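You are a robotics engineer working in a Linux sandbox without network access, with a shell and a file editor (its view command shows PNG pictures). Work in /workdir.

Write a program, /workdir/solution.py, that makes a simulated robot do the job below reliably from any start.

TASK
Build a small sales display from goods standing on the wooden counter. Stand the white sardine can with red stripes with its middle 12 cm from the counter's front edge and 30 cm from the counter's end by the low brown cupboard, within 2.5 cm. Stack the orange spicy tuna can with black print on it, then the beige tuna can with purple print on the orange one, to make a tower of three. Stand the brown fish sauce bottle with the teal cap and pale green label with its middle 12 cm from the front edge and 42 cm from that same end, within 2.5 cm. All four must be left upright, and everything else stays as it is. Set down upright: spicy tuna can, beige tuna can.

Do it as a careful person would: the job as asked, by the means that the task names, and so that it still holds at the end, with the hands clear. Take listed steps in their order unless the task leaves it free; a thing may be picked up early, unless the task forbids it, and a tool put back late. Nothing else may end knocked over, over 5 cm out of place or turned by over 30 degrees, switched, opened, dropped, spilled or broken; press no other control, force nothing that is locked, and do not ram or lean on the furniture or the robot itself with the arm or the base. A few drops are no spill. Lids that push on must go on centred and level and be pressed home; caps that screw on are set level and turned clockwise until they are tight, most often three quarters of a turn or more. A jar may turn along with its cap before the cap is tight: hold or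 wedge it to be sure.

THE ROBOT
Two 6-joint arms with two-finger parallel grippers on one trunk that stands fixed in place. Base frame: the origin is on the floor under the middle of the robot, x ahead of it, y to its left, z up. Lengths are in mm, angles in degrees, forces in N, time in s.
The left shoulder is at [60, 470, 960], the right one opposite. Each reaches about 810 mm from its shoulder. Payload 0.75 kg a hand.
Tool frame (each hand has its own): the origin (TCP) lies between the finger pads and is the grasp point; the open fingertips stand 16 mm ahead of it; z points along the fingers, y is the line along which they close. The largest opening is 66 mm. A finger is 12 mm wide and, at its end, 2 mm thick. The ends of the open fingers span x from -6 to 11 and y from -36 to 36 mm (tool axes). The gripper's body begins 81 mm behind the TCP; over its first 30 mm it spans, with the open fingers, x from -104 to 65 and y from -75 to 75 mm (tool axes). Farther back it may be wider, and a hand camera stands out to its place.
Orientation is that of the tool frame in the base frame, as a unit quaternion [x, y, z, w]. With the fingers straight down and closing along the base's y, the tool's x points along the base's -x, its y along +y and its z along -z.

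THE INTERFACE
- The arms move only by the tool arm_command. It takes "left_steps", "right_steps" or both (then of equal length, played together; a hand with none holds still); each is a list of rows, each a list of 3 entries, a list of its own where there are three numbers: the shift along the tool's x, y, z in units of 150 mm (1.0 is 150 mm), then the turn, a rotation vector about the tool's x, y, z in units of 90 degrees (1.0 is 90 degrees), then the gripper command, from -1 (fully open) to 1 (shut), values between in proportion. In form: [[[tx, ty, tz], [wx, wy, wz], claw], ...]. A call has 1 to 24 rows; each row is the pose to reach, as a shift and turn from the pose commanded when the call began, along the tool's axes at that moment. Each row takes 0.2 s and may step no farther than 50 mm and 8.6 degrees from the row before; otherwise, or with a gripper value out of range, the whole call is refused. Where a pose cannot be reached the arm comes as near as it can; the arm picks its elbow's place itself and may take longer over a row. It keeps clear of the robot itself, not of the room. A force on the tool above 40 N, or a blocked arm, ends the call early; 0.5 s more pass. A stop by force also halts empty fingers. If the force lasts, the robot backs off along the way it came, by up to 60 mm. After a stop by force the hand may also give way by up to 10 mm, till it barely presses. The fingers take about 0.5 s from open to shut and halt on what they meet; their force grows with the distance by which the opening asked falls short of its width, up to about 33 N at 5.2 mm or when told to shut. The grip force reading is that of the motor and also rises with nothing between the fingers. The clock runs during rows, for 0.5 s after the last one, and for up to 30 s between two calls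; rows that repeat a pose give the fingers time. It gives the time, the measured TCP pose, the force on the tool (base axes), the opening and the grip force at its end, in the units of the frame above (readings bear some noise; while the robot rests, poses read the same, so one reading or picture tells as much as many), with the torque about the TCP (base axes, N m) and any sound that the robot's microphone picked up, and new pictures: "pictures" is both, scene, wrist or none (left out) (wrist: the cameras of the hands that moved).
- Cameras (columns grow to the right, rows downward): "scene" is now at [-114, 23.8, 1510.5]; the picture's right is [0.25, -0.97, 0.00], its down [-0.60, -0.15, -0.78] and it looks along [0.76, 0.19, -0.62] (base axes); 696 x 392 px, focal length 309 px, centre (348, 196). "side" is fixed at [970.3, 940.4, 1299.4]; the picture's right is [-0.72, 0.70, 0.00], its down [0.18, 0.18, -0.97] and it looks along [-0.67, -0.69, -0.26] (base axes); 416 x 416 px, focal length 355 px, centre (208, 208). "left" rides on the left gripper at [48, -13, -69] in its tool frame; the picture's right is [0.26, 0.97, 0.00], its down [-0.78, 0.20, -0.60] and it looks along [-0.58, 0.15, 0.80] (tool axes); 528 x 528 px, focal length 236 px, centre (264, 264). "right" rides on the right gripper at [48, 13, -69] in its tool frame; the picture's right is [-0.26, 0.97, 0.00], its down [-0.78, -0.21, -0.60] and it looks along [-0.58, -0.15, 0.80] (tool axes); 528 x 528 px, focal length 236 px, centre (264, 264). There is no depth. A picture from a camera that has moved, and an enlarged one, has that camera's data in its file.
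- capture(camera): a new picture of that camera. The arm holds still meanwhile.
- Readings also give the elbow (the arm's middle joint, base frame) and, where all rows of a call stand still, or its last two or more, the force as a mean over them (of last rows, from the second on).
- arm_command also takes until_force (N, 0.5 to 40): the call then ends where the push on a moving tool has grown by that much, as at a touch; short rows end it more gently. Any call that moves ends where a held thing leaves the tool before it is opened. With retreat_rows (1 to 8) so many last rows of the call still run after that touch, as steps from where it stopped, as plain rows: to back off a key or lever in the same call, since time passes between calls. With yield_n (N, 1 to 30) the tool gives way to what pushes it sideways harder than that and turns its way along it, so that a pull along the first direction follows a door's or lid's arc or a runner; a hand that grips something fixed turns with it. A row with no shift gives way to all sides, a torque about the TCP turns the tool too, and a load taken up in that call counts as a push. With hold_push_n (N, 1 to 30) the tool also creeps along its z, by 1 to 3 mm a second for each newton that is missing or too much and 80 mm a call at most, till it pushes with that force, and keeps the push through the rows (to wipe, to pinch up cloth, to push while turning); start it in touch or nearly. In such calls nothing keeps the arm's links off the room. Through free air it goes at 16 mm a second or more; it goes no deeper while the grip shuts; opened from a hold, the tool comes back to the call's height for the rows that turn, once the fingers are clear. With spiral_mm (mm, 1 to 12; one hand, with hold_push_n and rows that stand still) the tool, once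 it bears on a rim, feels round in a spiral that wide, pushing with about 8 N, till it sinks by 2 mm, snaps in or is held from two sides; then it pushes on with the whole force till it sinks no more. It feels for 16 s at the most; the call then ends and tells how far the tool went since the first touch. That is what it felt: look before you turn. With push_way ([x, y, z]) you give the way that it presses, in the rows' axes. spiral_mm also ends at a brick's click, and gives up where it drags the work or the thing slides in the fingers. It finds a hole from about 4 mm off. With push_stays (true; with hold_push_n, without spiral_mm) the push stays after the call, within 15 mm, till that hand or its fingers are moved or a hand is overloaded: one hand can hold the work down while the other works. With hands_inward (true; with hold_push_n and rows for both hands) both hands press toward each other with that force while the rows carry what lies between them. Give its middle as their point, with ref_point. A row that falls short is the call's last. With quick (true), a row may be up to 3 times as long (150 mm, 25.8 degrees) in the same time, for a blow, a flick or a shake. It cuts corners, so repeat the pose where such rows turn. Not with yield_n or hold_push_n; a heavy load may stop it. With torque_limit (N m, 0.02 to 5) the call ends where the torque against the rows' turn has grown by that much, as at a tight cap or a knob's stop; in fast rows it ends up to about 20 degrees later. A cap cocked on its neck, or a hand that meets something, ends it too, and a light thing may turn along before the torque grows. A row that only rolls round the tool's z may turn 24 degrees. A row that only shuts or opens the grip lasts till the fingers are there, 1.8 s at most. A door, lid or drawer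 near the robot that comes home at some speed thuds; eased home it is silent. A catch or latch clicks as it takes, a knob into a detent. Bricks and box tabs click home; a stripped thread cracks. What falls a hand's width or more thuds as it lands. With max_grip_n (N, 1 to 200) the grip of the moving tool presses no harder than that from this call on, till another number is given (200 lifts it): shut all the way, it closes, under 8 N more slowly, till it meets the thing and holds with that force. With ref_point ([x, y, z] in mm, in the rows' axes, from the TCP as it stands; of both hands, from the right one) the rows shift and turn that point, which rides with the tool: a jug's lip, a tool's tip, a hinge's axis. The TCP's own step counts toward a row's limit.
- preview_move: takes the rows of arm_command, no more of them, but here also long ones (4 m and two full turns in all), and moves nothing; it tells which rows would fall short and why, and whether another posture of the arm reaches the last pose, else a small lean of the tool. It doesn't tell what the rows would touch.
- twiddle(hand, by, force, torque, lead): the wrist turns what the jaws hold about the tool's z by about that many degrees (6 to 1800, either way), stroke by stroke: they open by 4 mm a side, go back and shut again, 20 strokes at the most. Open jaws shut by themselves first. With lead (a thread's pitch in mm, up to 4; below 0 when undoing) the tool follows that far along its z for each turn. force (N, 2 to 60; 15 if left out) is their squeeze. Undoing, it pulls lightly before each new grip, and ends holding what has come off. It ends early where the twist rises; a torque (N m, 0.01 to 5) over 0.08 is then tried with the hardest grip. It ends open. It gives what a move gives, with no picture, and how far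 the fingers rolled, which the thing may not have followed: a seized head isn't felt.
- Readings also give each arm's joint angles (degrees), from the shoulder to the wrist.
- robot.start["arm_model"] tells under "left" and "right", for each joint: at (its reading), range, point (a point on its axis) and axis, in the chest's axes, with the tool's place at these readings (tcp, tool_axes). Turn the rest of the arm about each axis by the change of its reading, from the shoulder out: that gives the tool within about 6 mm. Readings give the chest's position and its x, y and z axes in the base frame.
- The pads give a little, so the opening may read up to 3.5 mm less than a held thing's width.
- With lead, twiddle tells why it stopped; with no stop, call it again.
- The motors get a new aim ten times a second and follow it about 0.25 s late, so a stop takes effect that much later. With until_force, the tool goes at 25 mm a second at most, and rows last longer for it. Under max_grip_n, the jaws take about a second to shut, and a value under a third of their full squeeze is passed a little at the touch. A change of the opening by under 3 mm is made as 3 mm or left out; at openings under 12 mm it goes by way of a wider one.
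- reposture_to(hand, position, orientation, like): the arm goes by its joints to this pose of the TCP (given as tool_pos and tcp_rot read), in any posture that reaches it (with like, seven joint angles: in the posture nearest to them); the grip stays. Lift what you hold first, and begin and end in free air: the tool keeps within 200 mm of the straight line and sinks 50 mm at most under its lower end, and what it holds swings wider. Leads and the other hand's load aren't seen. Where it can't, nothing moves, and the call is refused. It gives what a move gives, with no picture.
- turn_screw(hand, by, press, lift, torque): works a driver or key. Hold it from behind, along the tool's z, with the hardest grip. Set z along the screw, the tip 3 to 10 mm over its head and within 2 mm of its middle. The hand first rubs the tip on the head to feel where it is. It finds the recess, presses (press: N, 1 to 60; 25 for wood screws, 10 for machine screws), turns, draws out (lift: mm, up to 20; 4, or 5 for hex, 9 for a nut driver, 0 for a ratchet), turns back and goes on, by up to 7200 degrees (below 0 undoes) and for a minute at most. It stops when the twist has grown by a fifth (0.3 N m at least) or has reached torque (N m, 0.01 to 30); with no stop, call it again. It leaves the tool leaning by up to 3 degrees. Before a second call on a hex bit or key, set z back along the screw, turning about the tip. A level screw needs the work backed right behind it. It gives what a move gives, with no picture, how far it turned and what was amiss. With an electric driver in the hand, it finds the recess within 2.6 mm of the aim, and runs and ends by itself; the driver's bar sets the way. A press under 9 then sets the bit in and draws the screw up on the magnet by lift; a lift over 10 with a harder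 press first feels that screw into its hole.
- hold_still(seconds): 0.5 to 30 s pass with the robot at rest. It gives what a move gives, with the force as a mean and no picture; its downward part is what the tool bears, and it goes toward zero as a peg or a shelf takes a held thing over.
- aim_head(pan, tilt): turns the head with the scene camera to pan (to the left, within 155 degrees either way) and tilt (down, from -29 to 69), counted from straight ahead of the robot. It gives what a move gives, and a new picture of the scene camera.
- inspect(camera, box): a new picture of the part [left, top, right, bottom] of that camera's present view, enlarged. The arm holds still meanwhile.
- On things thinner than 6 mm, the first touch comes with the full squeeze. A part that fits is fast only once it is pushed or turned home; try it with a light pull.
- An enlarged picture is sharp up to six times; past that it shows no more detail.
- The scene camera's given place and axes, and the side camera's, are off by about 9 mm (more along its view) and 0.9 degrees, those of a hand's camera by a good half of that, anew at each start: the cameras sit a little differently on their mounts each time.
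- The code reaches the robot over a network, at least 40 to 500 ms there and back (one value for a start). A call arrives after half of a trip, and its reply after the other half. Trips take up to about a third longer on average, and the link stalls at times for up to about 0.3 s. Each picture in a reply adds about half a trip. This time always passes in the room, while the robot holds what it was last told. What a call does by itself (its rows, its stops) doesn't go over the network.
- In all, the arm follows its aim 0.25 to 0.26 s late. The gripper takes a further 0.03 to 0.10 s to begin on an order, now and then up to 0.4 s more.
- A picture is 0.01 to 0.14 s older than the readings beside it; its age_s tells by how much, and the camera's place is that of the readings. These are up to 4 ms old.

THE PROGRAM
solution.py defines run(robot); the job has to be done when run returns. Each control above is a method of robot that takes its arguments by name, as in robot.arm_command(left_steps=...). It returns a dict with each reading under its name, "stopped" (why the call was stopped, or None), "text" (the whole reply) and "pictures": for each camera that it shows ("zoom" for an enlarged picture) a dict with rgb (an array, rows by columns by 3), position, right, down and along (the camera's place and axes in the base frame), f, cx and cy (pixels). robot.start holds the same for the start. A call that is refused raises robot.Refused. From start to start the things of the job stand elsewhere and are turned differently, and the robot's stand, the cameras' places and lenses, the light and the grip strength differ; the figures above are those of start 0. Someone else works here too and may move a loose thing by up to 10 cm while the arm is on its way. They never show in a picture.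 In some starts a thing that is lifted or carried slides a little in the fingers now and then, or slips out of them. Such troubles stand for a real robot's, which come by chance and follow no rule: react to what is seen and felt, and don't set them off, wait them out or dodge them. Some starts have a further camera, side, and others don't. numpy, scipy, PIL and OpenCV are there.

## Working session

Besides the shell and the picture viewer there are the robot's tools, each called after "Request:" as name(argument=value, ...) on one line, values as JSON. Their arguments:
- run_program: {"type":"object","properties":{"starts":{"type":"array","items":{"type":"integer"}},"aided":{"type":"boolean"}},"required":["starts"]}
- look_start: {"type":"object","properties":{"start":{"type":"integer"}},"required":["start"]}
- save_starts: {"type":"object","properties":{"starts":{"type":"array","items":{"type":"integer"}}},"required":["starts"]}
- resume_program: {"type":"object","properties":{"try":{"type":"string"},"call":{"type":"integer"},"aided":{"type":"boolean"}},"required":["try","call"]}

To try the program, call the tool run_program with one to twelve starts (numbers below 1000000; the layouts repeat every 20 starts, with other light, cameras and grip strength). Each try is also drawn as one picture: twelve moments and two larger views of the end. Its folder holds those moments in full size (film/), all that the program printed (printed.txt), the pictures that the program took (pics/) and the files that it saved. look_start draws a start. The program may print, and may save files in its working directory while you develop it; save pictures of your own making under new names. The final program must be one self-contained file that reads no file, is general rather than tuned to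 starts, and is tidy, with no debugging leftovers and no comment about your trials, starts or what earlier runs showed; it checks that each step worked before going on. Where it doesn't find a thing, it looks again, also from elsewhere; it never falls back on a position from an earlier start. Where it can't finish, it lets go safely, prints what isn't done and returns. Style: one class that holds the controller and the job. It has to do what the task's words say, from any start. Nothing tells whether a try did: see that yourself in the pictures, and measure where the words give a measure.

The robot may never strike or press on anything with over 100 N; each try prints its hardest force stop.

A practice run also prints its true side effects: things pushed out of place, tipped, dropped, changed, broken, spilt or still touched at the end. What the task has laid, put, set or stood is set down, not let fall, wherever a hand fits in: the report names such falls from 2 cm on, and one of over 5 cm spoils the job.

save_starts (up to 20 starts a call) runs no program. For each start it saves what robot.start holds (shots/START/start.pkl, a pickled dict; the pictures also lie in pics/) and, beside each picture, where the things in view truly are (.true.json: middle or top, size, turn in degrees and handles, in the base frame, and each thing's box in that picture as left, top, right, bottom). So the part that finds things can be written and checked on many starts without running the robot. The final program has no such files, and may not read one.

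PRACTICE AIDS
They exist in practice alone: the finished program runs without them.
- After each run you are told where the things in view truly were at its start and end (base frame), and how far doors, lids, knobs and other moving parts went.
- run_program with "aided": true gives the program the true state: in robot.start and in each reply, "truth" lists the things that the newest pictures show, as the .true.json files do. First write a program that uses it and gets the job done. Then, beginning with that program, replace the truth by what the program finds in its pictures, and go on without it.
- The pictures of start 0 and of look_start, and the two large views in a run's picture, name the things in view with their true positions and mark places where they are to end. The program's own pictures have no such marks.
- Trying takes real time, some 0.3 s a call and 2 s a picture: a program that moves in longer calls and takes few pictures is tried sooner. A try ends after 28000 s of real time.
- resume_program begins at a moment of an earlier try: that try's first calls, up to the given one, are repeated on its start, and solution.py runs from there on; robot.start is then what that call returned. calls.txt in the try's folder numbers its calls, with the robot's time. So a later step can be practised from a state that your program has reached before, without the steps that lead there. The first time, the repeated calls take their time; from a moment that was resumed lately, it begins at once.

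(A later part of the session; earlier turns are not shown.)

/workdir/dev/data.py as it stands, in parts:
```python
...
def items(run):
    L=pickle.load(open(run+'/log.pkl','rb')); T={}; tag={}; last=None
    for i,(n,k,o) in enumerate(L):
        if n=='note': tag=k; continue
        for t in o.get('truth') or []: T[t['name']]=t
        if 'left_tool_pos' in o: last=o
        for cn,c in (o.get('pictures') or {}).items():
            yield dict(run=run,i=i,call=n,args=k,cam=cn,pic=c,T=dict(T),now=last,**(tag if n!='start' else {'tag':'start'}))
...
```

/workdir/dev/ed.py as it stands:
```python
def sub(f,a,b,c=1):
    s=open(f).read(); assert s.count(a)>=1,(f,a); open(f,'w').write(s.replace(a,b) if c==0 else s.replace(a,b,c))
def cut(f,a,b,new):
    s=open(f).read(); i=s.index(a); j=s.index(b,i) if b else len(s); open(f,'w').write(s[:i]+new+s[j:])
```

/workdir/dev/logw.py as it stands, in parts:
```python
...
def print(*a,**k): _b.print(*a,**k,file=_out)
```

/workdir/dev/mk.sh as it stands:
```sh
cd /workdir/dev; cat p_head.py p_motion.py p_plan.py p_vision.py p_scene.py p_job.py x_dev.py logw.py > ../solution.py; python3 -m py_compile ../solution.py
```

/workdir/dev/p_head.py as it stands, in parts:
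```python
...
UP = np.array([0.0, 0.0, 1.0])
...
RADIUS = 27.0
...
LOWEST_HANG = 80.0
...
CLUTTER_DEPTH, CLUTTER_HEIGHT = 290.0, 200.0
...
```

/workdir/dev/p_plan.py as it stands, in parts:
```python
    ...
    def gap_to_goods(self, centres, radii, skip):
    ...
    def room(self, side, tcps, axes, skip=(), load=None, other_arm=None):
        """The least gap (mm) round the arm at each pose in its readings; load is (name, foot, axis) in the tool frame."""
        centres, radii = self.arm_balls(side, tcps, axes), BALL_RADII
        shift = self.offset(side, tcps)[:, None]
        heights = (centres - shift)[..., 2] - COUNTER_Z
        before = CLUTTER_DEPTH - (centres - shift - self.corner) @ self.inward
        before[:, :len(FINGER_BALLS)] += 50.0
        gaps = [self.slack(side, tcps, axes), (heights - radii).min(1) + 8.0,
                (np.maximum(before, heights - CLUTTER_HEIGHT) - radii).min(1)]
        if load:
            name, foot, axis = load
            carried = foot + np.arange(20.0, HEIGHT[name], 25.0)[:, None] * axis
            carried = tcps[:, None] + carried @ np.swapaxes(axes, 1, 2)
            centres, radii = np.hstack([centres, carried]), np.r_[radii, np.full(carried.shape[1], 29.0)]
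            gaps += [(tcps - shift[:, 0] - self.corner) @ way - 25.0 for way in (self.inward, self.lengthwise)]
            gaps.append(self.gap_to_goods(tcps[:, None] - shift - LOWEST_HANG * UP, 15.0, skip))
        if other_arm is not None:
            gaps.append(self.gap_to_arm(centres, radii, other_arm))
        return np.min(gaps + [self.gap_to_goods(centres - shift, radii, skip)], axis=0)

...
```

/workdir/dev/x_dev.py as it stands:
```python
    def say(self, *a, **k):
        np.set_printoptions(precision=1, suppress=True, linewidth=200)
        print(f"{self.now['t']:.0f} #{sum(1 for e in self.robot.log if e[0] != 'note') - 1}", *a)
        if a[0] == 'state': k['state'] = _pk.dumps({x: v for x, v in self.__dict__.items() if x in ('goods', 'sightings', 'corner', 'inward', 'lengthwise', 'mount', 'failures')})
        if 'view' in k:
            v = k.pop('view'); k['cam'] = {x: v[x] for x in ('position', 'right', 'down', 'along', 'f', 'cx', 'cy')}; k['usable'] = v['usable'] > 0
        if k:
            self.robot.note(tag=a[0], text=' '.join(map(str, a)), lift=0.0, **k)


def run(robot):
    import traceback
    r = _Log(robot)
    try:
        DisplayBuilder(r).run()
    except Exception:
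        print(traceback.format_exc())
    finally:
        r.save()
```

```bash
cd /workdir/dev && python3 - <<'E'
from ed import *
sub('p_plan.py','''            gaps += [(tcps - shift[:, 0] - self.corner) @ way - 25.0 for way in (self.inward, self.lengthwise)]
            gaps.append(self.gap_to_goods(tcps[:, None] - shift - LOWEST_HANG * UP, 15.0, skip))
''','''            depth, length = ((tcps - shift[:, 0] - self.corner) @ way for way in (self.inward, self.lengthwise))
            gaps += [depth - RADIUS, length - RADIUS, CLUTTER_DEPTH - RADIUS - depth,
                     self.gap_to_goods(tcps[:, None] - shift - LOWEST_HANG * UP, 15.0, skip)]
''')
E
sh mk.sh; OMP_NUM_THREADS=1 timeout 560 python3 simplan2.py 14,34,54,74,94,27,47,67,87,69,70,85,90,98 | cut -c1-200
```

```text
14 sar l c13 | spi l c12 | bei r c41 | fis r c4 15s
34 sar l c13 | spi l c11 | bei r c57 ASIDE[ 75. 400.] | bei l c23 | fis r c4 21s
54 spi l c20 ASIDE[130. 400.] | sar l c1 | spi r c20 | bei r c57 ASIDE[ 75. 400.] | bei l c23 | fis r c4 44s
74 spi l c14 ASIDE[130. 400.] | sar l c1 | spi r c18 | bei r c41 | fis r c4 19s
94 sar l c12 | spi l c11 | bei r c51 ASIDE[ 75. 400.] | bei l c21 | fis r c4 24s
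27 sar l c12 | spi l c10 | bei r c36 | fis r c4 17s
47 sar l c12 | spi l c12 | bei r c31 | fis r c4 4s
67 sar l c12 | spi l c11 | bei r c31 | fis r c4 3s
87 sar l c12 | spi l c10 | bei r c44 | fis r c4 28s
69 sar l c11 | spi l c10 | bei r c42 | fis r c4 19s
70 sar l c6 | spi l c11 | bei r c39 | fis r c6 12s
85 sar r c7 | spi l c12 | bei r c18 | fis r c6 3s
90 spi l c19 ASIDE[ 75. 400.] | sar l c1 | spi r c10 | bei r c37 | fis r c5 17s
98 spi l c15 ASIDE[130.  70.] | sar l c1 | spi l c11 | bei r c24 | fis r c4 6s
```

Request:
run_program(starts=[57,100,149,77,86,122,94,124,130,148])

```text
start 57: the program ran to its end; ended at 241 s after 143 calls; force stops 0; side effects: none; picture: runs/020_start57/film.png
truly, at the start (base frame, mm): sardine can middle [559.0, 191.0, 888.0], turned -50.0 degrees; counter front top [505.0, -369.0, 845.0], turned -90.0 degrees; spicy tuna can middle [430.0, 187.0, 889.0], turned 151.0 degrees; tuna can middle [549.0, -191.0, 889.0], turned -43.0 degrees; fish sauce bottle middle [518.0, -297.0, 930.0], turned 92.0 degrees; fish sauce cap middle [518.0, -297.0, 1011.0], turned 92.0 degrees
truly, at the end (base frame, mm): sardine can middle [502.0, 0.0, 888.0], turned -54.0 degrees; counter front top [505.0, -369.0, 845.0], turned -90.0 degrees; spicy tuna can middle [502.0, 3.0, 975.0], turned 141.0 degrees; tuna can middle [502.0, 3.0, 1063.0], turned 20.0 degrees; fish sauce bottle middle [500.0, -123.0, 930.0], turned 110.0 degrees; fish sauce cap middle [500.0, -123.0, 1011.0], turned 110.0 degrees; refill bottle cap middle [700.0, -275.0, 1033.0], turned -90.0 degrees; empty refill bottle middle [700.0, -275.0, 942.0], turned -90.0 degrees
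truly, parts that move: top counter drawer slides from 0 (shut) to 475 (open) mm: 0 at the start, 0 to 0 on the way, 0 at the end; ink pad lid turns from 0 (shut) to 180 (open) degrees: 180 at the start, 180 to 180 on the way, 180 at the end; second counter drawer slides from 0 (shut) to 475 (open) mm: 0 at the start, 0 to 0 on the way, 0 at the end; kitchen scale tare button slides from 0 (shut) to 2 (open) mm: -0 at the start, -0 to -0 on the way, -0 at the end

start 100: the program ran to its end; ended at 288 s after 185 calls; force stops 0; side effects: none; picture: runs/020_start100/film.png
truly, at the start (base frame, mm): sardine can middle [588.0, 199.0, 888.0], turned -134.0 degrees; counter front top [505.0, -319.0, 845.0], turned -90.0 degrees; spicy tuna can middle [460.0, 222.0, 889.0], turned -88.0 degrees; tuna can middle [578.0, -66.0, 889.0], turned -64.0 degrees; fish sauce bottle middle [532.0, -252.0, 930.0], turned -107.0 degrees; fish sauce cap middle [532.0, -252.0, 1011.0], turned -107.0 degrees
truly, at the end (base frame, mm): sardine can middle [497.0, 45.0, 888.0], turned -120.0 degrees; counter front top [505.0, -319.0, 845.0], turned -90.0 degrees; spicy tuna can middle [497.0, 43.0, 975.0], turned -97.0 degrees; tuna can middle [499.0, 41.0, 1063.0], turned -19.0 degrees; fish sauce bottle middle [492.0, -70.0, 930.0], turned -86.0 degrees; fish sauce cap middle [492.0, -70.0, 1011.0], turned -86.0 degrees; refill bottle cap middle [700.0, -225.0, 1033.0], turned -90.0 degrees
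truly, parts that move: top counter drawer slides from 0 (shut) to 475 (open) mm: 0 at the start, 0 to 0 on the way, 0 at the end; ink pad lid turns from 0 (shut) to 180 (open) degrees: 180 at the start, 180 to 180 on the way, 180 at the end; second counter drawer slides from 0 (shut) to 475 (open) mm: 0 at the start, 0 to 0 on the way, 0 at the end; kitchen scale tare button slides from 0 (shut) to 2 (open) mm: -0 at the start, -0 to -0 on the way, -0 at the end

start 149: the program ran to its end; ended at 341 s after 171 calls; force stops 0; side effects: none; picture: runs/020_start149/film.png
truly, at the start (base frame, mm): sardine can middle [520.0, 165.0, 888.0], turned -114.0 degrees; counter front top [455.0, -319.0, 845.0], turned -90.0 degrees; spicy tuna can middle [405.0, 188.0, 889.0], turned -2.0 degrees; tuna can middle [510.0, -185.0, 889.0], turned 80.0 degrees; fish sauce bottle middle [413.0, -205.0, 930.0], turned -79.0 degrees; fish sauce cap middle [413.0, -205.0, 1011.0], turned -79.0 degrees; refill bottle cap middle [650.0, -225.0, 1033.0], turned -90.0 degrees; empty refill bottle middle [650.0, -225.0, 942.0], turned -90.0 degrees; coin middle [625.0, -10.0, 846.0], turned -90.0 degrees
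truly, at the end (base frame, mm): sardine can middle [450.0, 50.0, 888.0], turned -120.0 degrees; counter front top [455.0, -319.0, 845.0], turned -90.0 degrees; spicy tuna can middle [449.0, 48.0, 975.0], turned -13.0 degrees; tuna can middle [449.0, 49.0, 1063.0], turned 113.0 degrees; fish sauce bottle middle [453.0, -65.0, 930.0], turned -72.0 degrees; refill bottle cap middle [650.0, -225.0, 1033.0], turned -90.0 degrees; fish sauce cap middle [453.0, -65.0, 1011.0], turned -72.0 degrees; empty refill bottle middle [650.0, -225.0, 942.0], turned -90.0 degrees
truly, parts that move: top counter drawer slides from 0 (shut) to 475 (open) mm: 0 at the start, 0 to 0 on the way, 0 at the end; ink pad lid turns from 0 (shut) to 180 (open) degrees: 180 at the start, 180 to 180 on the way, 180 at the end; second counter drawer slides from 0 (shut) to 475 (open) mm: 0 at the start, 0 to 0 on the way, 0 at the end; kitchen scale tare button slides from 0 (shut) to 2 (open) mm: -0 at the start, -0 to -0 on the way, -0 at the end

start 77: the program ran to its end; ended at 300 s after 192 calls; force stops 0; side effects: none; picture: runs/020_start77/film.png
truly, at the start (base frame, mm): sardine can middle [559.0, 191.0, 888.0], turned -50.0 degrees; counter front top [505.0, -369.0, 845.0], turned -90.0 degrees; spicy tuna can middle [430.0, 187.0, 889.0], turned 151.0 degrees; tuna can middle [549.0, -191.0, 889.0], turned -43.0 degrees; fish sauce bottle middle [518.0, -297.0, 930.0], turned 92.0 degrees; fish sauce cap middle [518.0, -297.0, 1011.0], turned 92.0 degrees
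truly, at the end (base frame, mm): sardine can middle [502.0, 0.0, 888.0], turned -54.0 degrees; counter front top [505.0, -369.0, 845.0], turned -90.0 degrees; spicy tuna can middle [502.0, 2.0, 975.0], turned 146.0 degrees; tuna can middle [501.0, -3.0, 1063.0], turned 11.0 degrees; fish sauce bottle middle [502.0, -120.0, 930.0], turned 110.0 degrees; fish sauce cap middle [502.0, -120.0, 1011.0], turned 110.0 degrees; refill bottle cap middle [700.0, -275.0, 1033.0], turned -90.0 degrees; empty refill bottle middle [700.0, -275.0, 942.0], turned -90.0 degrees
truly, parts that move: ink pad lid turns from 0 (shut) to 180 (open) degrees: 180 at the start, 180 to 180 on the way, 180 at the end; top counter drawer slides from 0 (shut) to 475 (open) mm: 0 at the start, 0 to 0 on the way, 0 at the end; second counter drawer slides from 0 (shut) to 475 (open) mm: 0 at the start, 0 to 0 on the way, 0 at the end; kitchen scale tare button slides from 0 (shut) to 2 (open) mm: -0 at the start, -0 to -0 on the way, -0 at the end

start 86: the program ran to its end; ended at 242 s after 148 calls; force stops 0; side effects: none; picture: runs/020_start86/film.png
truly, at the start (base frame, mm): sardine can middle [471.0, 231.0, 888.0], turned 40.0 degrees; counter front top [405.0, -319.0, 845.0], turned -90.0 degrees; spicy tuna can middle [361.0, 192.0, 889.0], turned 6.0 degrees; tuna can middle [447.0, -141.0, 889.0], turned 83.0 degrees; fish sauce bottle middle [462.0, -242.0, 930.0], turned 42.0 degrees; fish sauce cap middle [462.0, -242.0, 1011.0], turned 42.0 degrees; refill bottle cap middle [600.0, -225.0, 1033.0], turned -90.0 degrees; credit slip pad middle [605.0, 120.0, 849.0], turned -93.0 degrees; calculator middle [630.0, 270.0, 855.0], turned -86.0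 degrees; coin middle [575.0, -10.0, 846.0], turned -90.0 degrees; empty refill bottle middle [600.0, -225.0, 942.0], turned -90.0 degrees; credit slip middle [600.0, -128.0, 846.0], its own corners [[535.0, -164.0, 845.0], [662.0, -168.0, 845.0], [665.0, -92.0, 845.0], [538.0, -88.0, 845.0]], 100% lying open; coin middle [630.0, -50.0, 846.0], turned -40.0 degrees; top counter drawer middle [539.0, 88.0, 731.0], slid to 0.0 (shut 0.0, open 475.0)
truly, at the end (base frame, mm): sardine can middle [400.0, 51.0, 888.0], turned 28.0 degrees; counter front top [405.0, -319.0, 845.0], turned -90.0 degrees; spicy tuna can middle [400.0, 50.0, 975.0], turned 3.0 degrees; tuna can middle [403.0, 52.0, 1063.0], turned 148.0 degrees; fish sauce bottle middle [410.0, -70.0, 930.0], turned 63.0 degrees; refill bottle cap middle [600.0, -225.0, 1033.0], turned -90.0 degrees; fish sauce cap middle [410.0, -70.0, 1011.0], turned 63.0 degrees; empty refill bottle middle [600.0, -225.0, 942.0], turned -90.0 degrees; calculator middle [630.0, 270.0, 855.0], turned -86.0 degrees
truly, parts that move: top counter drawer slides from 0 (shut) to 475 (open) mm: 0 at the start, 0 to 0 on the way, 0 at the end; kitchen scale tare button slides from 0 (shut) to 2 (open) mm: -0 at the start, -0 to -0 on the way, -0 at the end; ink pad lid turns from 0 (shut) to 180 (open) degrees: 180 at the start, 180 to 180 on the way, 180 at the end; second counter drawer slides from 0 (shut) to 475 (open) mm: 0 at the start, 0 to 0 on the way, 0 at the end

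start 122: the program ran to its end; ended at 303 s after 174 calls; force stops 0; side effects: none; picture: runs/020_start122/film.png
truly, at the start (base frame, mm): sardine can middle [487.0, 185.0, 888.0], turned -138.0 degrees; counter front top [405.0, -269.0, 845.0], turned -90.0 degrees; spicy tuna can middle [364.0, 214.0, 889.0], turned 63.0 degrees; tuna can middle [460.0, -140.0, 889.0], turned 118.0 degrees; fish sauce bottle middle [352.0, -163.0, 930.0], turned 7.0 degrees; fish sauce cap middle [352.0, -163.0, 1011.0], turned 7.0 degrees; refill bottle cap middle [600.0, -175.0, 1033.0], turned -90.0 degrees; empty refill bottle middle [600.0, -175.0, 942.0], turned -90.0 degrees; credit slip pad middle [605.0, 170.0, 849.0], turned -93.0 degrees; coin middle [575.0, 40.0, 846.0], turned -90.0 degrees; credit slip middle [600.0, -78.0, 846.0], its own corners [[535.0, -114.0, 845.0], [662.0, -118.0, 845.0], [665.0, -42.0, 845.0], [538.0, -38.0, 845.0]], 100% lying open; coin middle [630.0, 0.0, 846.0], turned -40.0 degrees; calculator middle [630.0, 320.0, 855.0], turned -86.0 degrees; top counter drawer middle [539.0, 138.0, 731.0], slid to 0.0 (shut 0.0, open 475.0)
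truly, at the end (base frame, mm): sardine can middle [398.0, 99.0, 888.0], turned -120.0 degrees; counter front top [405.0, -269.0, 845.0], turned -90.0 degrees; spicy tuna can middle [396.0, 97.0, 975.0], turned 56.0 degrees; tuna can middle [395.0, 97.0, 1063.0], turned 153.0 degrees; fish sauce bottle middle [397.0, -22.0, 930.0], turned 10.0 degrees; refill bottle cap middle [600.0, -175.0, 1033.0], turned -90.0 degrees; fish sauce cap middle [397.0, -22.0, 1011.0], turned 10.0 degrees; empty refill bottle middle [600.0, -175.0, 942.0], turned -90.0 degrees; kitchen scale tare button middle [569.0, -505.0, 864.0], slid to -0.0 (shut 0.0, open 2.0); soy sauce cap middle [580.0, -715.0, 1033.0], turned -160.0 degrees; calculator middle [630.0, 320.0, 855.0], turned -86.0 degrees; kitchen scale middle [655.0, -450.0, 854.0], turned -90.0 degrees
truly, parts that move: top counter drawer slides from 0 (shut) to 475 (open) mm: 0 at the start, 0 to 0 on the way, 0 at the end; kitchen scale tare button slides from 0 (shut) to 2 (open) mm: -0 at the start, -0 to -0 on the way, -0 at the end; second counter drawer slides from 0 (shut) to 475 (open) mm: 0 at the start, 0 to 0 on the way, 0 at the end; left counter cupboard door turns from 0 (shut) to 108 (open) degrees: 0 at the start, 0 to 0 on the way, 0 at the end

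start 94: the program ran to its end; ended at 337 s after 220 calls; force stops 0; side effects: none; picture: runs/020_start94/film.png
truly, at the start (base frame, mm): sardine can middle [529.0, 227.0, 888.0], turned -140.0 degrees; counter front top [505.0, -269.0, 845.0], turned -90.0 degrees; spicy tuna can middle [416.0, 215.0, 889.0], turned -80.0 degrees; tuna can middle [553.0, -219.0, 889.0], turned -6.0 degrees; fish sauce bottle middle [468.0, -164.0, 930.0], turned -139.0 degrees; fish sauce cap middle [468.0, -164.0, 1011.0], turned -139.0 degrees; refill bottle cap middle [700.0, -175.0, 1033.0], turned -90.0 degrees
truly, at the end (base frame, mm): sardine can middle [501.0, 99.0, 888.0], turned -125.0 degrees; counter front top [505.0, -269.0, 845.0], turned -90.0 degrees; spicy tuna can middle [501.0, 99.0, 975.0], turned -84.0 degrees; tuna can middle [501.0, 94.0, 1063.0], turned -49.0 degrees; fish sauce bottle middle [498.0, -15.0, 930.0], turned -130.0 degrees; refill bottle cap middle [700.0, -175.0, 1033.0], turned -90.0 degrees; fish sauce cap middle [498.0, -15.0, 1011.0], turned -130.0 degrees
truly, parts that move: top counter drawer slides from 0 (shut) to 475 (open) mm: 0 at the start, 0 to 0 on the way, 0 at the end; ink pad lid turns from 0 (shut) to 180 (open) degrees: 180 at the start, 180 to 180 on the way, 180 at the end; second counter drawer slides from 0 (shut) to 475 (open) mm: 0 at the start, 0 to 0 on the way, 0 at the end

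start 124: the program ran to its end; ended at 316 s after 166 calls; force stops 0; side effects: none; picture: runs/020_start124/film.png
truly, at the start (base frame, mm): sardine can middle [527.0, 214.0, 888.0], turned 108.0 degrees; counter front top [455.0, -269.0, 845.0], turned -90.0 degrees; spicy tuna can middle [420.0, 235.0, 889.0], turned -16.0 degrees; tuna can middle [505.0, -168.0, 889.0], turned 157.0 degrees; fish sauce bottle middle [407.0, -207.0, 930.0], turned 79.0 degrees; fish sauce cap middle [407.0, -207.0, 1011.0], turned 79.0 degrees; refill bottle cap middle [650.0, -175.0, 1033.0], turned -90.0 degrees; empty refill bottle middle [650.0, -175.0, 942.0], turned -90.0 degrees; credit slip pad middle [655.0, 170.0, 849.0], turned -93.0 degrees; coin middle [625.0, 40.0, 846.0], turned -90.0 degrees
truly, at the end (base frame, mm): sardine can middle [452.0, 100.0, 888.0], turned 33.0 degrees; counter front top [455.0, -269.0, 845.0], turned -90.0 degrees; spicy tuna can middle [450.0, 99.0, 975.0], turned -32.0 degrees; tuna can middle [451.0, 97.0, 1063.0], turned -167.0 degrees; fish sauce bottle middle [447.0, -19.0, 930.0], turned 90.0 degrees; refill bottle cap middle [650.0, -175.0, 1033.0], turned -90.0 degrees; fish sauce cap middle [447.0, -19.0, 1011.0], turned 90.0 degrees; empty refill bottle middle [650.0, -175.0, 942.0], turned -90.0 degrees
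truly, parts that move: kitchen scale tare button slides from 0 (shut) to 2 (open) mm: -0 at the start, -0 to -0 on the way, -0 at the end; top counter drawer slides from 0 (shut) to 475 (open) mm: 0 at the start, 0 to 0 on the way, 0 at the end; ink pad lid turns from 0 (shut) to 180 (open) degrees: 180 at the start, 180 to 180 on the way, 180 at the end; second counter drawer slides from 0 (shut) to 475 (open) mm: 0 at the start, 0 to 0 on the way, 0 at the end

start 130: the program ran to its end; ended at 307 s after 173 calls; force stops 0; side effects: none; picture: runs/020_start130/film.png
truly, at the start (base frame, mm): sardine can middle [499.0, 168.0, 888.0], turned -63.0 degrees; counter front top [455.0, -319.0, 845.0], turned -90.0 degrees; spicy tuna can middle [374.0, 205.0, 889.0], turned 173.0 degrees; tuna can middle [490.0, -173.0, 889.0], turned 119.0 degrees; fish sauce bottle middle [387.0, -223.0, 930.0], turned 129.0 degrees; fish sauce cap middle [387.0, -223.0, 1011.0], turned 129.0 degrees; refill bottle cap middle [650.0, -225.0, 1033.0], turned -90.0 degrees; empty refill bottle middle [650.0, -225.0, 942.0], turned -90.0 degrees; coin middle [625.0, -10.0, 846.0], turned -90.0 degrees; credit slip pad middle [655.0, 120.0, 849.0], turned -93.0 degrees
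truly, at the end (base frame, mm): sardine can middle [447.0, 39.0, 888.0], turned -63.0 degrees; counter front top [455.0, -319.0, 845.0], turned -90.0 degrees; spicy tuna can middle [448.0, 38.0, 975.0], turned 177.0 degrees; tuna can middle [447.0, 40.0, 1063.0], turned 153.0 degrees; fish sauce bottle middle [445.0, -69.0, 930.0], turned 140.0 degrees; refill bottle cap middle [650.0, -225.0, 1033.0], turned -90.0 degrees; fish sauce cap middle [445.0, -69.0, 1011.0], turned 140.0 degrees; empty refill bottle middle [650.0, -225.0, 942.0], turned -90.0 degrees
truly, parts that move: top counter drawer slides from 0 (shut) to 475 (open) mm: 0 at the start, 0 to 0 on the way, 0 at the end; ink pad lid turns from 0 (shut) to 180 (open) degrees: 180 at the start, 180 to 180 on the way, 180 at the end; second counter drawer slides from 0 (shut) to 475 (open) mm: 0 at the start, 0 to 0 on the way, 0 at the end; kitchen scale tare button slides from 0 (shut) to 2 (open) mm: -0 at the start, -0 to -0 on the way, -0 at the end; left counter cupboard door turns from 0 (shut) to 108 (open) degrees: 0 at the start, 0 to 0 on the way, 0 at the end

start 148: the program ran to its end; ended at 262 s after 154 calls; force stops 0; side effects: none; picture: runs/020_start148/film.png
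truly, at the start (base frame, mm): sardine can middle [506.0, 157.0, 888.0], turned 106.0 degrees; counter front top [455.0, -319.0, 845.0], turned -90.0 degrees; spicy tuna can middle [397.0, 152.0, 889.0], turned -18.0 degrees; tuna can middle [531.0, -68.0, 889.0], turned -98.0 degrees; fish sauce bottle middle [501.0, -255.0, 930.0], turned 160.0 degrees; fish sauce cap middle [501.0, -255.0, 1011.0], turned 160.0 degrees; refill bottle cap middle [650.0, -225.0, 1033.0], turned -90.0 degrees; empty refill bottle middle [650.0, -225.0, 942.0], turned -90.0 degrees; coin middle [625.0, -10.0, 846.0], turned -90.0 degrees
truly, at the end (base frame, mm): sardine can middle [459.0, 47.0, 888.0], turned 128.0 degrees; counter front top [455.0, -319.0, 845.0], turned -90.0 degrees; spicy tuna can middle [456.0, 48.0, 975.0], turned -25.0 degrees; tuna can middle [457.0, 47.0, 1063.0], turned -74.0 degrees; fish sauce bottle middle [445.0, -68.0, 930.0], turned -179.0 degrees; refill bottle cap middle [650.0, -225.0, 1033.0], turned -90.0 degrees; fish sauce cap middle [445.0, -68.0, 1011.0], turned -179.0 degrees; empty refill bottle middle [650.0, -225.0, 942.0], turned -90.0 degrees
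truly, parts that move: top counter drawer slides from 0 (shut) to 475 (open) mm: 0 at the start, 0 to 0 on the way, 0 at the end; ink pad lid turns from 0 (shut) to 180 (open) degrees: 180 at the start, 180 to 180 on the way, 180 at the end; second counter drawer slides from 0 (shut) to 475 (open) mm: 0 at the start, 0 to 0 on the way, 0 at the end
```

```bash
cd /workdir/dev && python3 summ.py 020 | cut -c1-300; ls ../runs/020_start86 ../runs/020_start86/film | head -30; cat > errs.py <<'E'
import re,glob,numpy as np
T={ # true end (sardine x,y, bottle x,y, top x,y)
'014_start40':(495,44,491,-68,505,-319),'014_start41':(453,53,454,-73,455,-319),'014_start42':(399,97,400,-14,405,-269),'014_start44':(448,102,444,-18,455,-269),
'014_start45':(402,50,403,-73,405,-319),'014_start47':(450,98,453,-22,455,-269),'014_start50':(446,40,444,-64,455,-319),'014_start52':(398,103,403,-21,405,-269),
'014_start54':(501,101,495,-18,505,-269),'014_start55':(450,45,448,-70,455,-319),'014_start59':(440,62,443,-68,455,-319),
'020_start57':(502,0,500,-123,505,-369),'020_start100':(497,45,492,-70,505,-319),'020_start149':(450,50,453,-65,455,-319),'020_start77':(502,0,502,-120,505,-369),
'020_start86':(400,51,410,-70,405,-319),'020_start122':(398,99,397,-22,405,-269),'020_start94':(501,99,498,-15,505,-269),'020_start124':(452,100,447,-19,455,-269),'020_start130':(447,39,445,-69,455,-319),'020_start148':(459,47,445,-68,455,-319)}
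H=[];E=[]
for r,(sx,sy,bx,by,tx,ty) in T.items():
    l=[l for l in open(f'/workdir/runs/{r}/out.txt') if ' state ' in l][-1]
    g={n.strip():np.array(v.split(),float) for n,v in re.findall(r'(\w[\w ]{4}) \[(.*?)\]',l)}
    for n,x,y,goal in (('sardi',sx,sy,300),('fish',bx,by,420)):
        t=np.array([x-(tx-130),ty+670-y]); H.append(g[n][:2]-t); E.append(g[n][:2]-[120,goal])
H=np.array(H);E=np.array(E); np.set_printoptions(precision=1,suppress=True)
print('head-true',H.mean(0),H.std(0),np.abs(H).max(0)); print('head-goal',E.mean(0),E.std(0),np.sort(np.linalg.norm(E,axis=1))[-8:]); print('true-goal',np.sort(np.linalg.norm(E-H,axis=1))[-8:])
E
python3 errs.py
```

```text
57 |#12 sar-l |#43 spi-l |#78 bei-r |#116 fis-r
77 |#12 sar-l |#42 spi-l look(0.2,j21) |#57 spi-r |#98 bei-r slide32 #117 FAIL(53.2) |#130 bei-r slide11 |#165 fis-r
86 |#12 sar-l |#42 spi-l |#82 bei-r look(0.65,j34) |#117 fis-r
94 |#12 sar-l |#46 spi-l |#85 bei-r |#120 bei-l |#166 fis-r #180 FAIL(51.5) |#192 fis-r
100 |#12 sar-l |#45 spi-l |#85 bei-r look(0.7,j39) #103 stopped stopped in row 8 (right #103 FAIL(0.0) |#112 bei-r |#158 fis-r
122 |#12 sar-l |#43 spi-l |#81 fis-r |#110 bei-r |#149 fis-r
124 |#12 sar-l |#42 spi-l |#77 fis-r |#102 bei-r |#137 fis-r
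130 |#12 sar-l |#42 spi-l |#79 fis-r |#107 bei-r |#144 fis-r
148 |#12 sar-l |#47 spi-l |#84 bei-r slide6 |#126 fis-r
149 |#12 sar-l look(0.65,j38) |#42 spi-l |#79 fis-r |#107 bei-r |#144 fis-r
../runs/020_start86:
calls.txt
film
film.png
log.pkl
out.txt
pics
printed.txt
solution.py

../runs/020_start86/film:
00_0s.png
01_16s.png
02_33s.png
03_45s.png
04_66s.png
05_86s.png
06_103s.png
07_128s.png
08_155s.png
09_180s.png
10_216s.png
11_242s.png
head-true [-3.4 -0.6] [1.  2.2] [5.  5.4]
head-goal [0.6 0.5] [4.4 3.8] [ 7.3  8.2  9.   9.5  9.6 11.4 11.5 11.6]
true-goal [ 8.9  8.9  9.8 11.  12.1 12.2 14.6 15. ]
```

```bash
cd /workdir; ls; ls dev; cat dev/mk.sh; wc -l dev/p_*.py dev/x_dev.py; cat dev/p_head.py dev/p_motion.py
```

```text
__pycache__
dev
dump.py
pics
runs
shots
solution.py
start0
base.py
data.py
e1.py
e10.py
e2.py
e3.py
e4.py
e5.py
e6.py
e7.py
e8.py
e9.py
ed.py
errs.py
fits.pkl
lib.py
lights.py
logw.py
lookset.py
lyset.py
mk.sh
mklay.sh
mont.py
old
old2
old3
p_head.py
p_job.py
p_motion.py
p_plan.py
p_scene.py
p_vision.py
show.py
simplan.py
simplan2.py
slipset.py
summ.py
t57.py
t_corner.py
t_look.py
t_look2.py
t_ly.py
t_ref.py
t_slip.py
t_tint.py
tr.pkl
x_collect.py
x_dev.py
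x_hide.py
x_lay.py
cd /workdir/dev; cat p_head.py p_motion.py p_plan.py p_vision.py p_scene.py p_job.py x_dev.py logw.py > ../solution.py; python3 -m py_compile ../solution.py
   85 dev/p_head.py
  365 dev/p_job.py
  137 dev/p_motion.py
  239 dev/p_plan.py
  235 dev/p_scene.py
  269 dev/p_vision.py
   19 dev/x_dev.py
 1349 total
"""Builds a sales display: a tower of three cans with a fish sauce bottle beside it."""
import contextlib
import itertools
import math
from types import SimpleNamespace

import cv2
import numpy as np
from scipy.optimize import least_squares
from scipy.spatial.distance import cdist
from scipy.spatial.transform import Rotation

UP = np.array([0.0, 0.0, 1.0])
COUNTER_Z = 845.0
RADIUS = 27.0
SARDINE, SPICY, TUNA, BOTTLE = "sardine can", "spicy tuna can", "beige tuna can", "fish sauce bottle"
HEIGHT = {SARDINE: 86.0, SPICY: 88.0, TUNA: 88.0, BOTTLE: 173.0}
# Each good as a body of revolution: runs (height, radius) of its side, and the rings that show on it.
CAN_SIDE = [((6.0, 26.5), (80.0, 26.5))]
SIDES = {SARDINE: CAN_SIDE, SPICY: CAN_SIDE, TUNA: CAN_SIDE,
         BOTTLE: [((16.0, 27.2), (80.0, 27.2)), ((102.0, 23.7), (138.0, 13.7)), ((160.0, 15.8), (170.0, 15.8))]}
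TUNA_RINGS = [(0.0, 26.8), (5.0, 26.5), (10.5, 26.5), (83.7, 26.5)]
RINGS = {SARDINE: [(0.0, 26.8), (5.0, 26.5), (81.8, 26.5)], SPICY: TUNA_RINGS, TUNA: TUNA_RINGS,
         BOTTLE: [(0.8, 26.5), (14.1, 27.2), (84.3, 27.2)]}
TOP_RADIUS = {SARDINE: 27.0, SPICY: 27.0, TUNA: 27.0, BOTTLE: 16.0}
# Redness and blueness of the plain part of each label (the bottle's cap), relative to the counter's wood.
TINT = {SARDINE: (-0.06, 0.16), SPICY: (0.30, -0.20), TUNA: (0.08, -0.05), BOTTLE: (-0.64, 0.33)}
# A label that faces up gets less of the light that the wood throws back.
LYING_TINT = np.array([-0.14, 0.16])
# Where the goods belong: mm from the front edge and from the cupboard's end, or the can below.
SPOT = {SARDINE: (120.0, 300.0), BOTTLE: (120.0, 420.0)}
BELOW = {SPICY: SARDINE, TUNA: SPICY}
SEARCH_ORDER = (BOTTLE, SPICY, SARDINE, TUNA)
GRIP_HEIGHT = {SARDINE: 54.0, SPICY: 56.0, TUNA: 56.0, BOTTLE: 70.0}
# The hand's pitch that suits best, and all pitches and rolls, for a good that is to stand and for one that is to lie.
CAN_GRIPS = (50, [(pitch, 0) for pitch in (26, 30, 35, 40, 45, 50, 55, 62, 70)])
STANDING_GRIPS = {SARDINE: CAN_GRIPS, SPICY: CAN_GRIPS, TUNA: CAN_GRIPS, BOTTLE: (30, [(pitch, 0) for pitch in (20, 25, 30, 34)])}
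LYING_GRIPS = (0, list(itertools.product((-45, -30, -15, 0, 15, 30), (0, 180))))
# How high a good is carried over the counter, and brought in over another can.
CARRY, HOVER = 28.0, 50.0
# How far under the TCP a good may still need room when it has slid in the fingers.
LOWEST_HANG = 80.0
# What one more grasp weighs against a tight or high way, in the costs of plans.
DETOUR_COST = 12.0

OTHER = {"left": "right", "right": "left"}
SHOULDER = {"left": np.array([60.0, 470.0, 960.0]), "right": np.array([60.0, -470.0, 960.0])}
UPPER_ARM, FOREARM, HAND = 306.0, 300.0, 200.0
# Play that friction leaves between command and position in the first three joints.
PLAY = np.radians([0.35, 1.9, 0.8])
# The longest shift and turn from one row of a command to the next, in the rows' units.
ROW_LIMITS = np.array([[48.0 / 150], [8.3 / 90]])
CAMERA = np.array([48.0, 0.0, -69.0])
# The corners of the open fingertips that the hand cameras see, in the tool frame.
FINGERTIPS = np.array([[8.0, -33.5, 16.0], [8.0, 33.5, 16.0]])
# The open hand as balls in the tool frame (x, y, z, radius), and the forearm as balls (behind the wrist, radius).
FINGER_BALLS = [[2, way * y, z, r] for way in (-1, 1) for y, z, r in ((36, 9, 9), (41, -15, 12), (48, -40, 17), (48, -64, 19))]
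HAND_BALLS = np.array(
    FINGER_BALLS + [[0, y, -96, 24] for y in (-56, -28, 0, 28, 56)]
    + [[55, 0, -78, 24], [-45, 0, -105, 22], [-80, 0, -105, 33], [0, 0, -135, 35], [0, 0, -170, 36], [0, 0, -200, 40]], float)
FOREARM_BALLS = np.array([[50.0, 48.0], [95.0, 48.0], [150.0, 32.0], [210.0, 32.0]])
BALL_RADII = np.r_[HAND_BALLS[:, 3], FOREARM_BALLS[:, 1]]
# The back of the counter holds other things: the arm keeps before this depth or above this height.
CLUTTER_DEPTH, CLUTTER_HEIGHT = 290.0, 200.0


class DisplayBuilder:
    """Finds the goods with the head, steers each grasp by the hand's camera and each stacking by the other hand's."""

    def __init__(self, robot):
        self.robot = robot
        self.now = robot.start
        self.claw = {side: -1.0 for side in SHOULDER}
        self.lead = {side: np.zeros(3) for side in SHOULDER}
        self.parked = {side: False for side in SHOULDER}
        self.mount = {side: np.zeros(3) for side in SHOULDER}    # hand camera's true minus given place, tool axes
        self.sightings = {side: [] for side in SHOULDER}         # (place by the head, the arm's offset from it)
        self.woods = {camera: [] for camera in ("scene", *SHOULDER)}
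        self.failures = []                                       # plans that did not work out
        self.held = None                                         # the good in a hand
        self.last_seen = None                                    # (side, name, foot in that arm's readings)
        self.head = None                                         # the head's whole picture
        self.corner = self.inward = self.lengthwise = None
        self.goods = {}                                          # name: (middle of the foot, axis), by the head

    # ------------------------------------------------------------------ kinematics

    @staticmethod
    def hand_axes(heading, pitch, roll=0.0):
        """Tool axes for fingers that point along heading, pitched down; with no roll they close level (degrees)."""
        return Rotation.from_euler("ZYZ", [heading, 90.0 + pitch, roll], degrees=True).as_matrix()

    @staticmethod
    def level(heading):
        return np.array([math.cos(math.radians(heading)), math.sin(math.radians(heading)), 0.0])

    @staticmethod
    def heading_of(way):
        return math.degrees(math.atan2(way[1], way[0]))

    @staticmethod
    def turn_between(start, end):
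        return Rotation.align_vectors([end], [start])[0].as_matrix()

    @staticmethod
    def bearing(side, points):
        offset = points - SHOULDER[side]
        return np.degrees(np.arctan2(offset[..., 1], offset[..., 0]))

    @staticmethod
    def arm_frame(side, joints):
        """Wrist point and forearm axes for the waist, shoulder and elbow angles."""
        yaw, lift, bend = np.moveaxis(joints, -1, 0)[..., None]
        out = np.cos(yaw) * [1.0, 0.0, 0.0] + np.sin(yaw) * [0.0, 1.0, 0.0]
        across = np.cross(UP, out)
        along = out * np.cos(lift - bend) + UP * np.sin(lift - bend)
        wrist = SHOULDER[side] + UPPER_ARM * (out * np.cos(lift) + UP * np.sin(lift)) + FOREARM * along
        return wrist, np.stack([along, across, np.cross(along, across)], axis=-1)

    def split_pose(self, side, tcp, axes):
        """Tool poses as the first three joint angles and the tool's axes seen from the forearm."""
        d = tcp - HAND * axes[..., 2] - SHOULDER[side]
        span = np.clip(np.linalg.norm(d, axis=-1), 50.0, UPPER_ARM + FOREARM - 1.0)
        lift = np.arctan2(d[..., 2], np.hypot(d[..., 0], d[..., 1]))
        lift += np.arccos((UPPER_ARM ** 2 + span ** 2 - FOREARM ** 2) / (2 * UPPER_ARM * span))
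        bend = np.arccos((span ** 2 - UPPER_ARM ** 2 - FOREARM ** 2) / (2 * UPPER_ARM * FOREARM))
        joints = np.stack([np.arctan2(d[..., 1], d[..., 0]), lift, bend], axis=-1)
        return joints, np.swapaxes(self.arm_frame(side, joints)[1], -1, -2) @ axes

    def join_pose(self, side, joints, wrist_axes):
        wrist, forearm = self.arm_frame(side, joints)
        axes = forearm @ wrist_axes
        return wrist + HAND * axes[:, 2], axes

    def pose(self, side):
        return np.array(self.now[side + "_tool_pos"]), Rotation.from_quat(self.now[side + "_tcp_rot"]).as_matrix()

    def swung(self, side, pose, points):
        """The axes that a hand at this pose gets by swinging along with the arm to the points."""
        angles = self.bearing(side, points) - self.bearing(side, pose[0])
        return Rotation.from_rotvec(np.multiply.outer(angles, UP), degrees=True).as_matrix() @ pose[1]

    def between(self, side, start, end, step):
        """Places and axes after start up to end, on a straight line, with the hand swinging along with the arm."""
        turn = Rotation.from_matrix(self.swung(side, start, end[0]).T @ end[1]).as_rotvec()
        angle = math.degrees(np.linalg.norm(turn)) + abs(self.bearing(side, end[0]) - self.bearing(side, start[0]))
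        count = max(1, math.ceil(np.linalg.norm(end[0] - start[0]) / step), math.ceil(angle * 5.5 / step))
        shares = np.arange(1, count + 1)[:, None] / count
        points = start[0] + shares * (end[0] - start[0])
        return points, self.swung(side, start, points) @ Rotation.from_rotvec(shares * turn).as_matrix()

    # ------------------------------------------------------------------ motion

    def call(self, control, **arguments):
        reply = getattr(self.robot, control)(**arguments)
        if "left_tool_pos" in reply:
            self.now = reply
        return reply

    def play_rows(self, side, path):
        """Runs rows through (joints, wrist axes), leading each joint by its play; returns the reason for a stop."""
        joints, wrist_axes = self.split_pose(side, *self.pose(side))
        lead = self.lead[side].copy()
        origin, frame = self.join_pose(side, joints + lead, wrist_axes)
        rows, previous, row = [], joints, np.zeros((2, 3))
        for goal, goal_axes in path + path[-1:]:
            change, previous = goal - previous, goal
            lead = np.where(np.abs(change) > 4e-4, np.sign(change) * PLAY / 2, lead)
            tcp, axes = self.join_pose(side, goal + lead, goal_axes)
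            step = [frame.T @ (tcp - origin) / 150, Rotation.from_matrix(frame.T @ axes).as_rotvec(degrees=True) / 90] - row
            row = row + step * ROW_LIMITS / np.maximum(np.linalg.norm(step, axis=1, keepdims=True), ROW_LIMITS)
            rows.append([*row.tolist(), self.claw[side]])
        stopped = self.call("arm_command", **{side + "_steps": rows})["stopped"]
        reached = self.split_pose(side, *self.pose(side))[0]
        self.lead[side] = np.zeros(3) if stopped else np.clip(previous + lead - reached, -PLAY / 2, PLAY / 2)
        return stopped

    def travel(self, side, *poses, step=24.0):
        """Moves through the poses, pausing at each; returns the reason if the arm did not get there."""
        self.parked[side] = False
        path = []
        for start, end in zip((self.pose(side), *poses), poses):
            path += path[-1:] + list(zip(*self.split_pose(side, *self.between(side, start, end, step))))
        for part in np.array_split(np.arange(len(path)), math.ceil(len(path) / 22)):
            stopped = self.play_rows(side, [path[i] for i in part])
            if stopped:
                return stopped
            tcp, axes = self.pose(side)
            goal, goal_axes = self.join_pose(side, *path[part[-1]])
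            if np.linalg.norm(goal - tcp) > 32.0 or Rotation.from_matrix(axes.T @ goal_axes).magnitude() > 0.15:
                return "fell short"
        return None

    def nudge(self, side, target, step=6.0):
        """A short move of the TCP by the first three joints alone, so that the wrist's play stays out of it."""
        tcp, axes = self.pose(side)
        joints, wrist_axes = self.split_pose(side, tcp, axes)
        goal = least_squares(lambda q: self.join_pose(side, q, wrist_axes)[0] - target, joints).x
        count = min(22, max(1, math.ceil(np.linalg.norm(target - tcp) / step)))
        path = [(joints + (goal - joints) * (i + 1) / count, wrist_axes) for i in range(count)]
        return self.play_rows(side, path)

    def settle(self, side, target, level=1.5, upward=3.0):
        """Nudges the TCP until it reads within the given level and upward distances of the target."""
        for _ in range(5):
            miss = target - self.pose(side)[0]
            if np.linalg.norm(miss[:2]) < level and abs(miss[2]) < upward:
                break
            stopped = self.nudge(side, target)
            if stopped:
                return stopped
        return None

    def set_claw(self, side, *values):
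        self.claw[side] = values[-1]
        self.call("arm_command", **{side + "_steps": [[[0, 0, 0], [0, 0, 0], v] for v in values]})

    def park_pose(self, side):
        """Raised at the side: out of the head's view of the goods, with the wall behind the fingertips."""
        heading = -18.0 if side == "left" else 18.0
        return SHOULDER[side] + 340.0 * self.level(heading) + 250.0 * UP, self.hand_axes(heading, 35.0)
```

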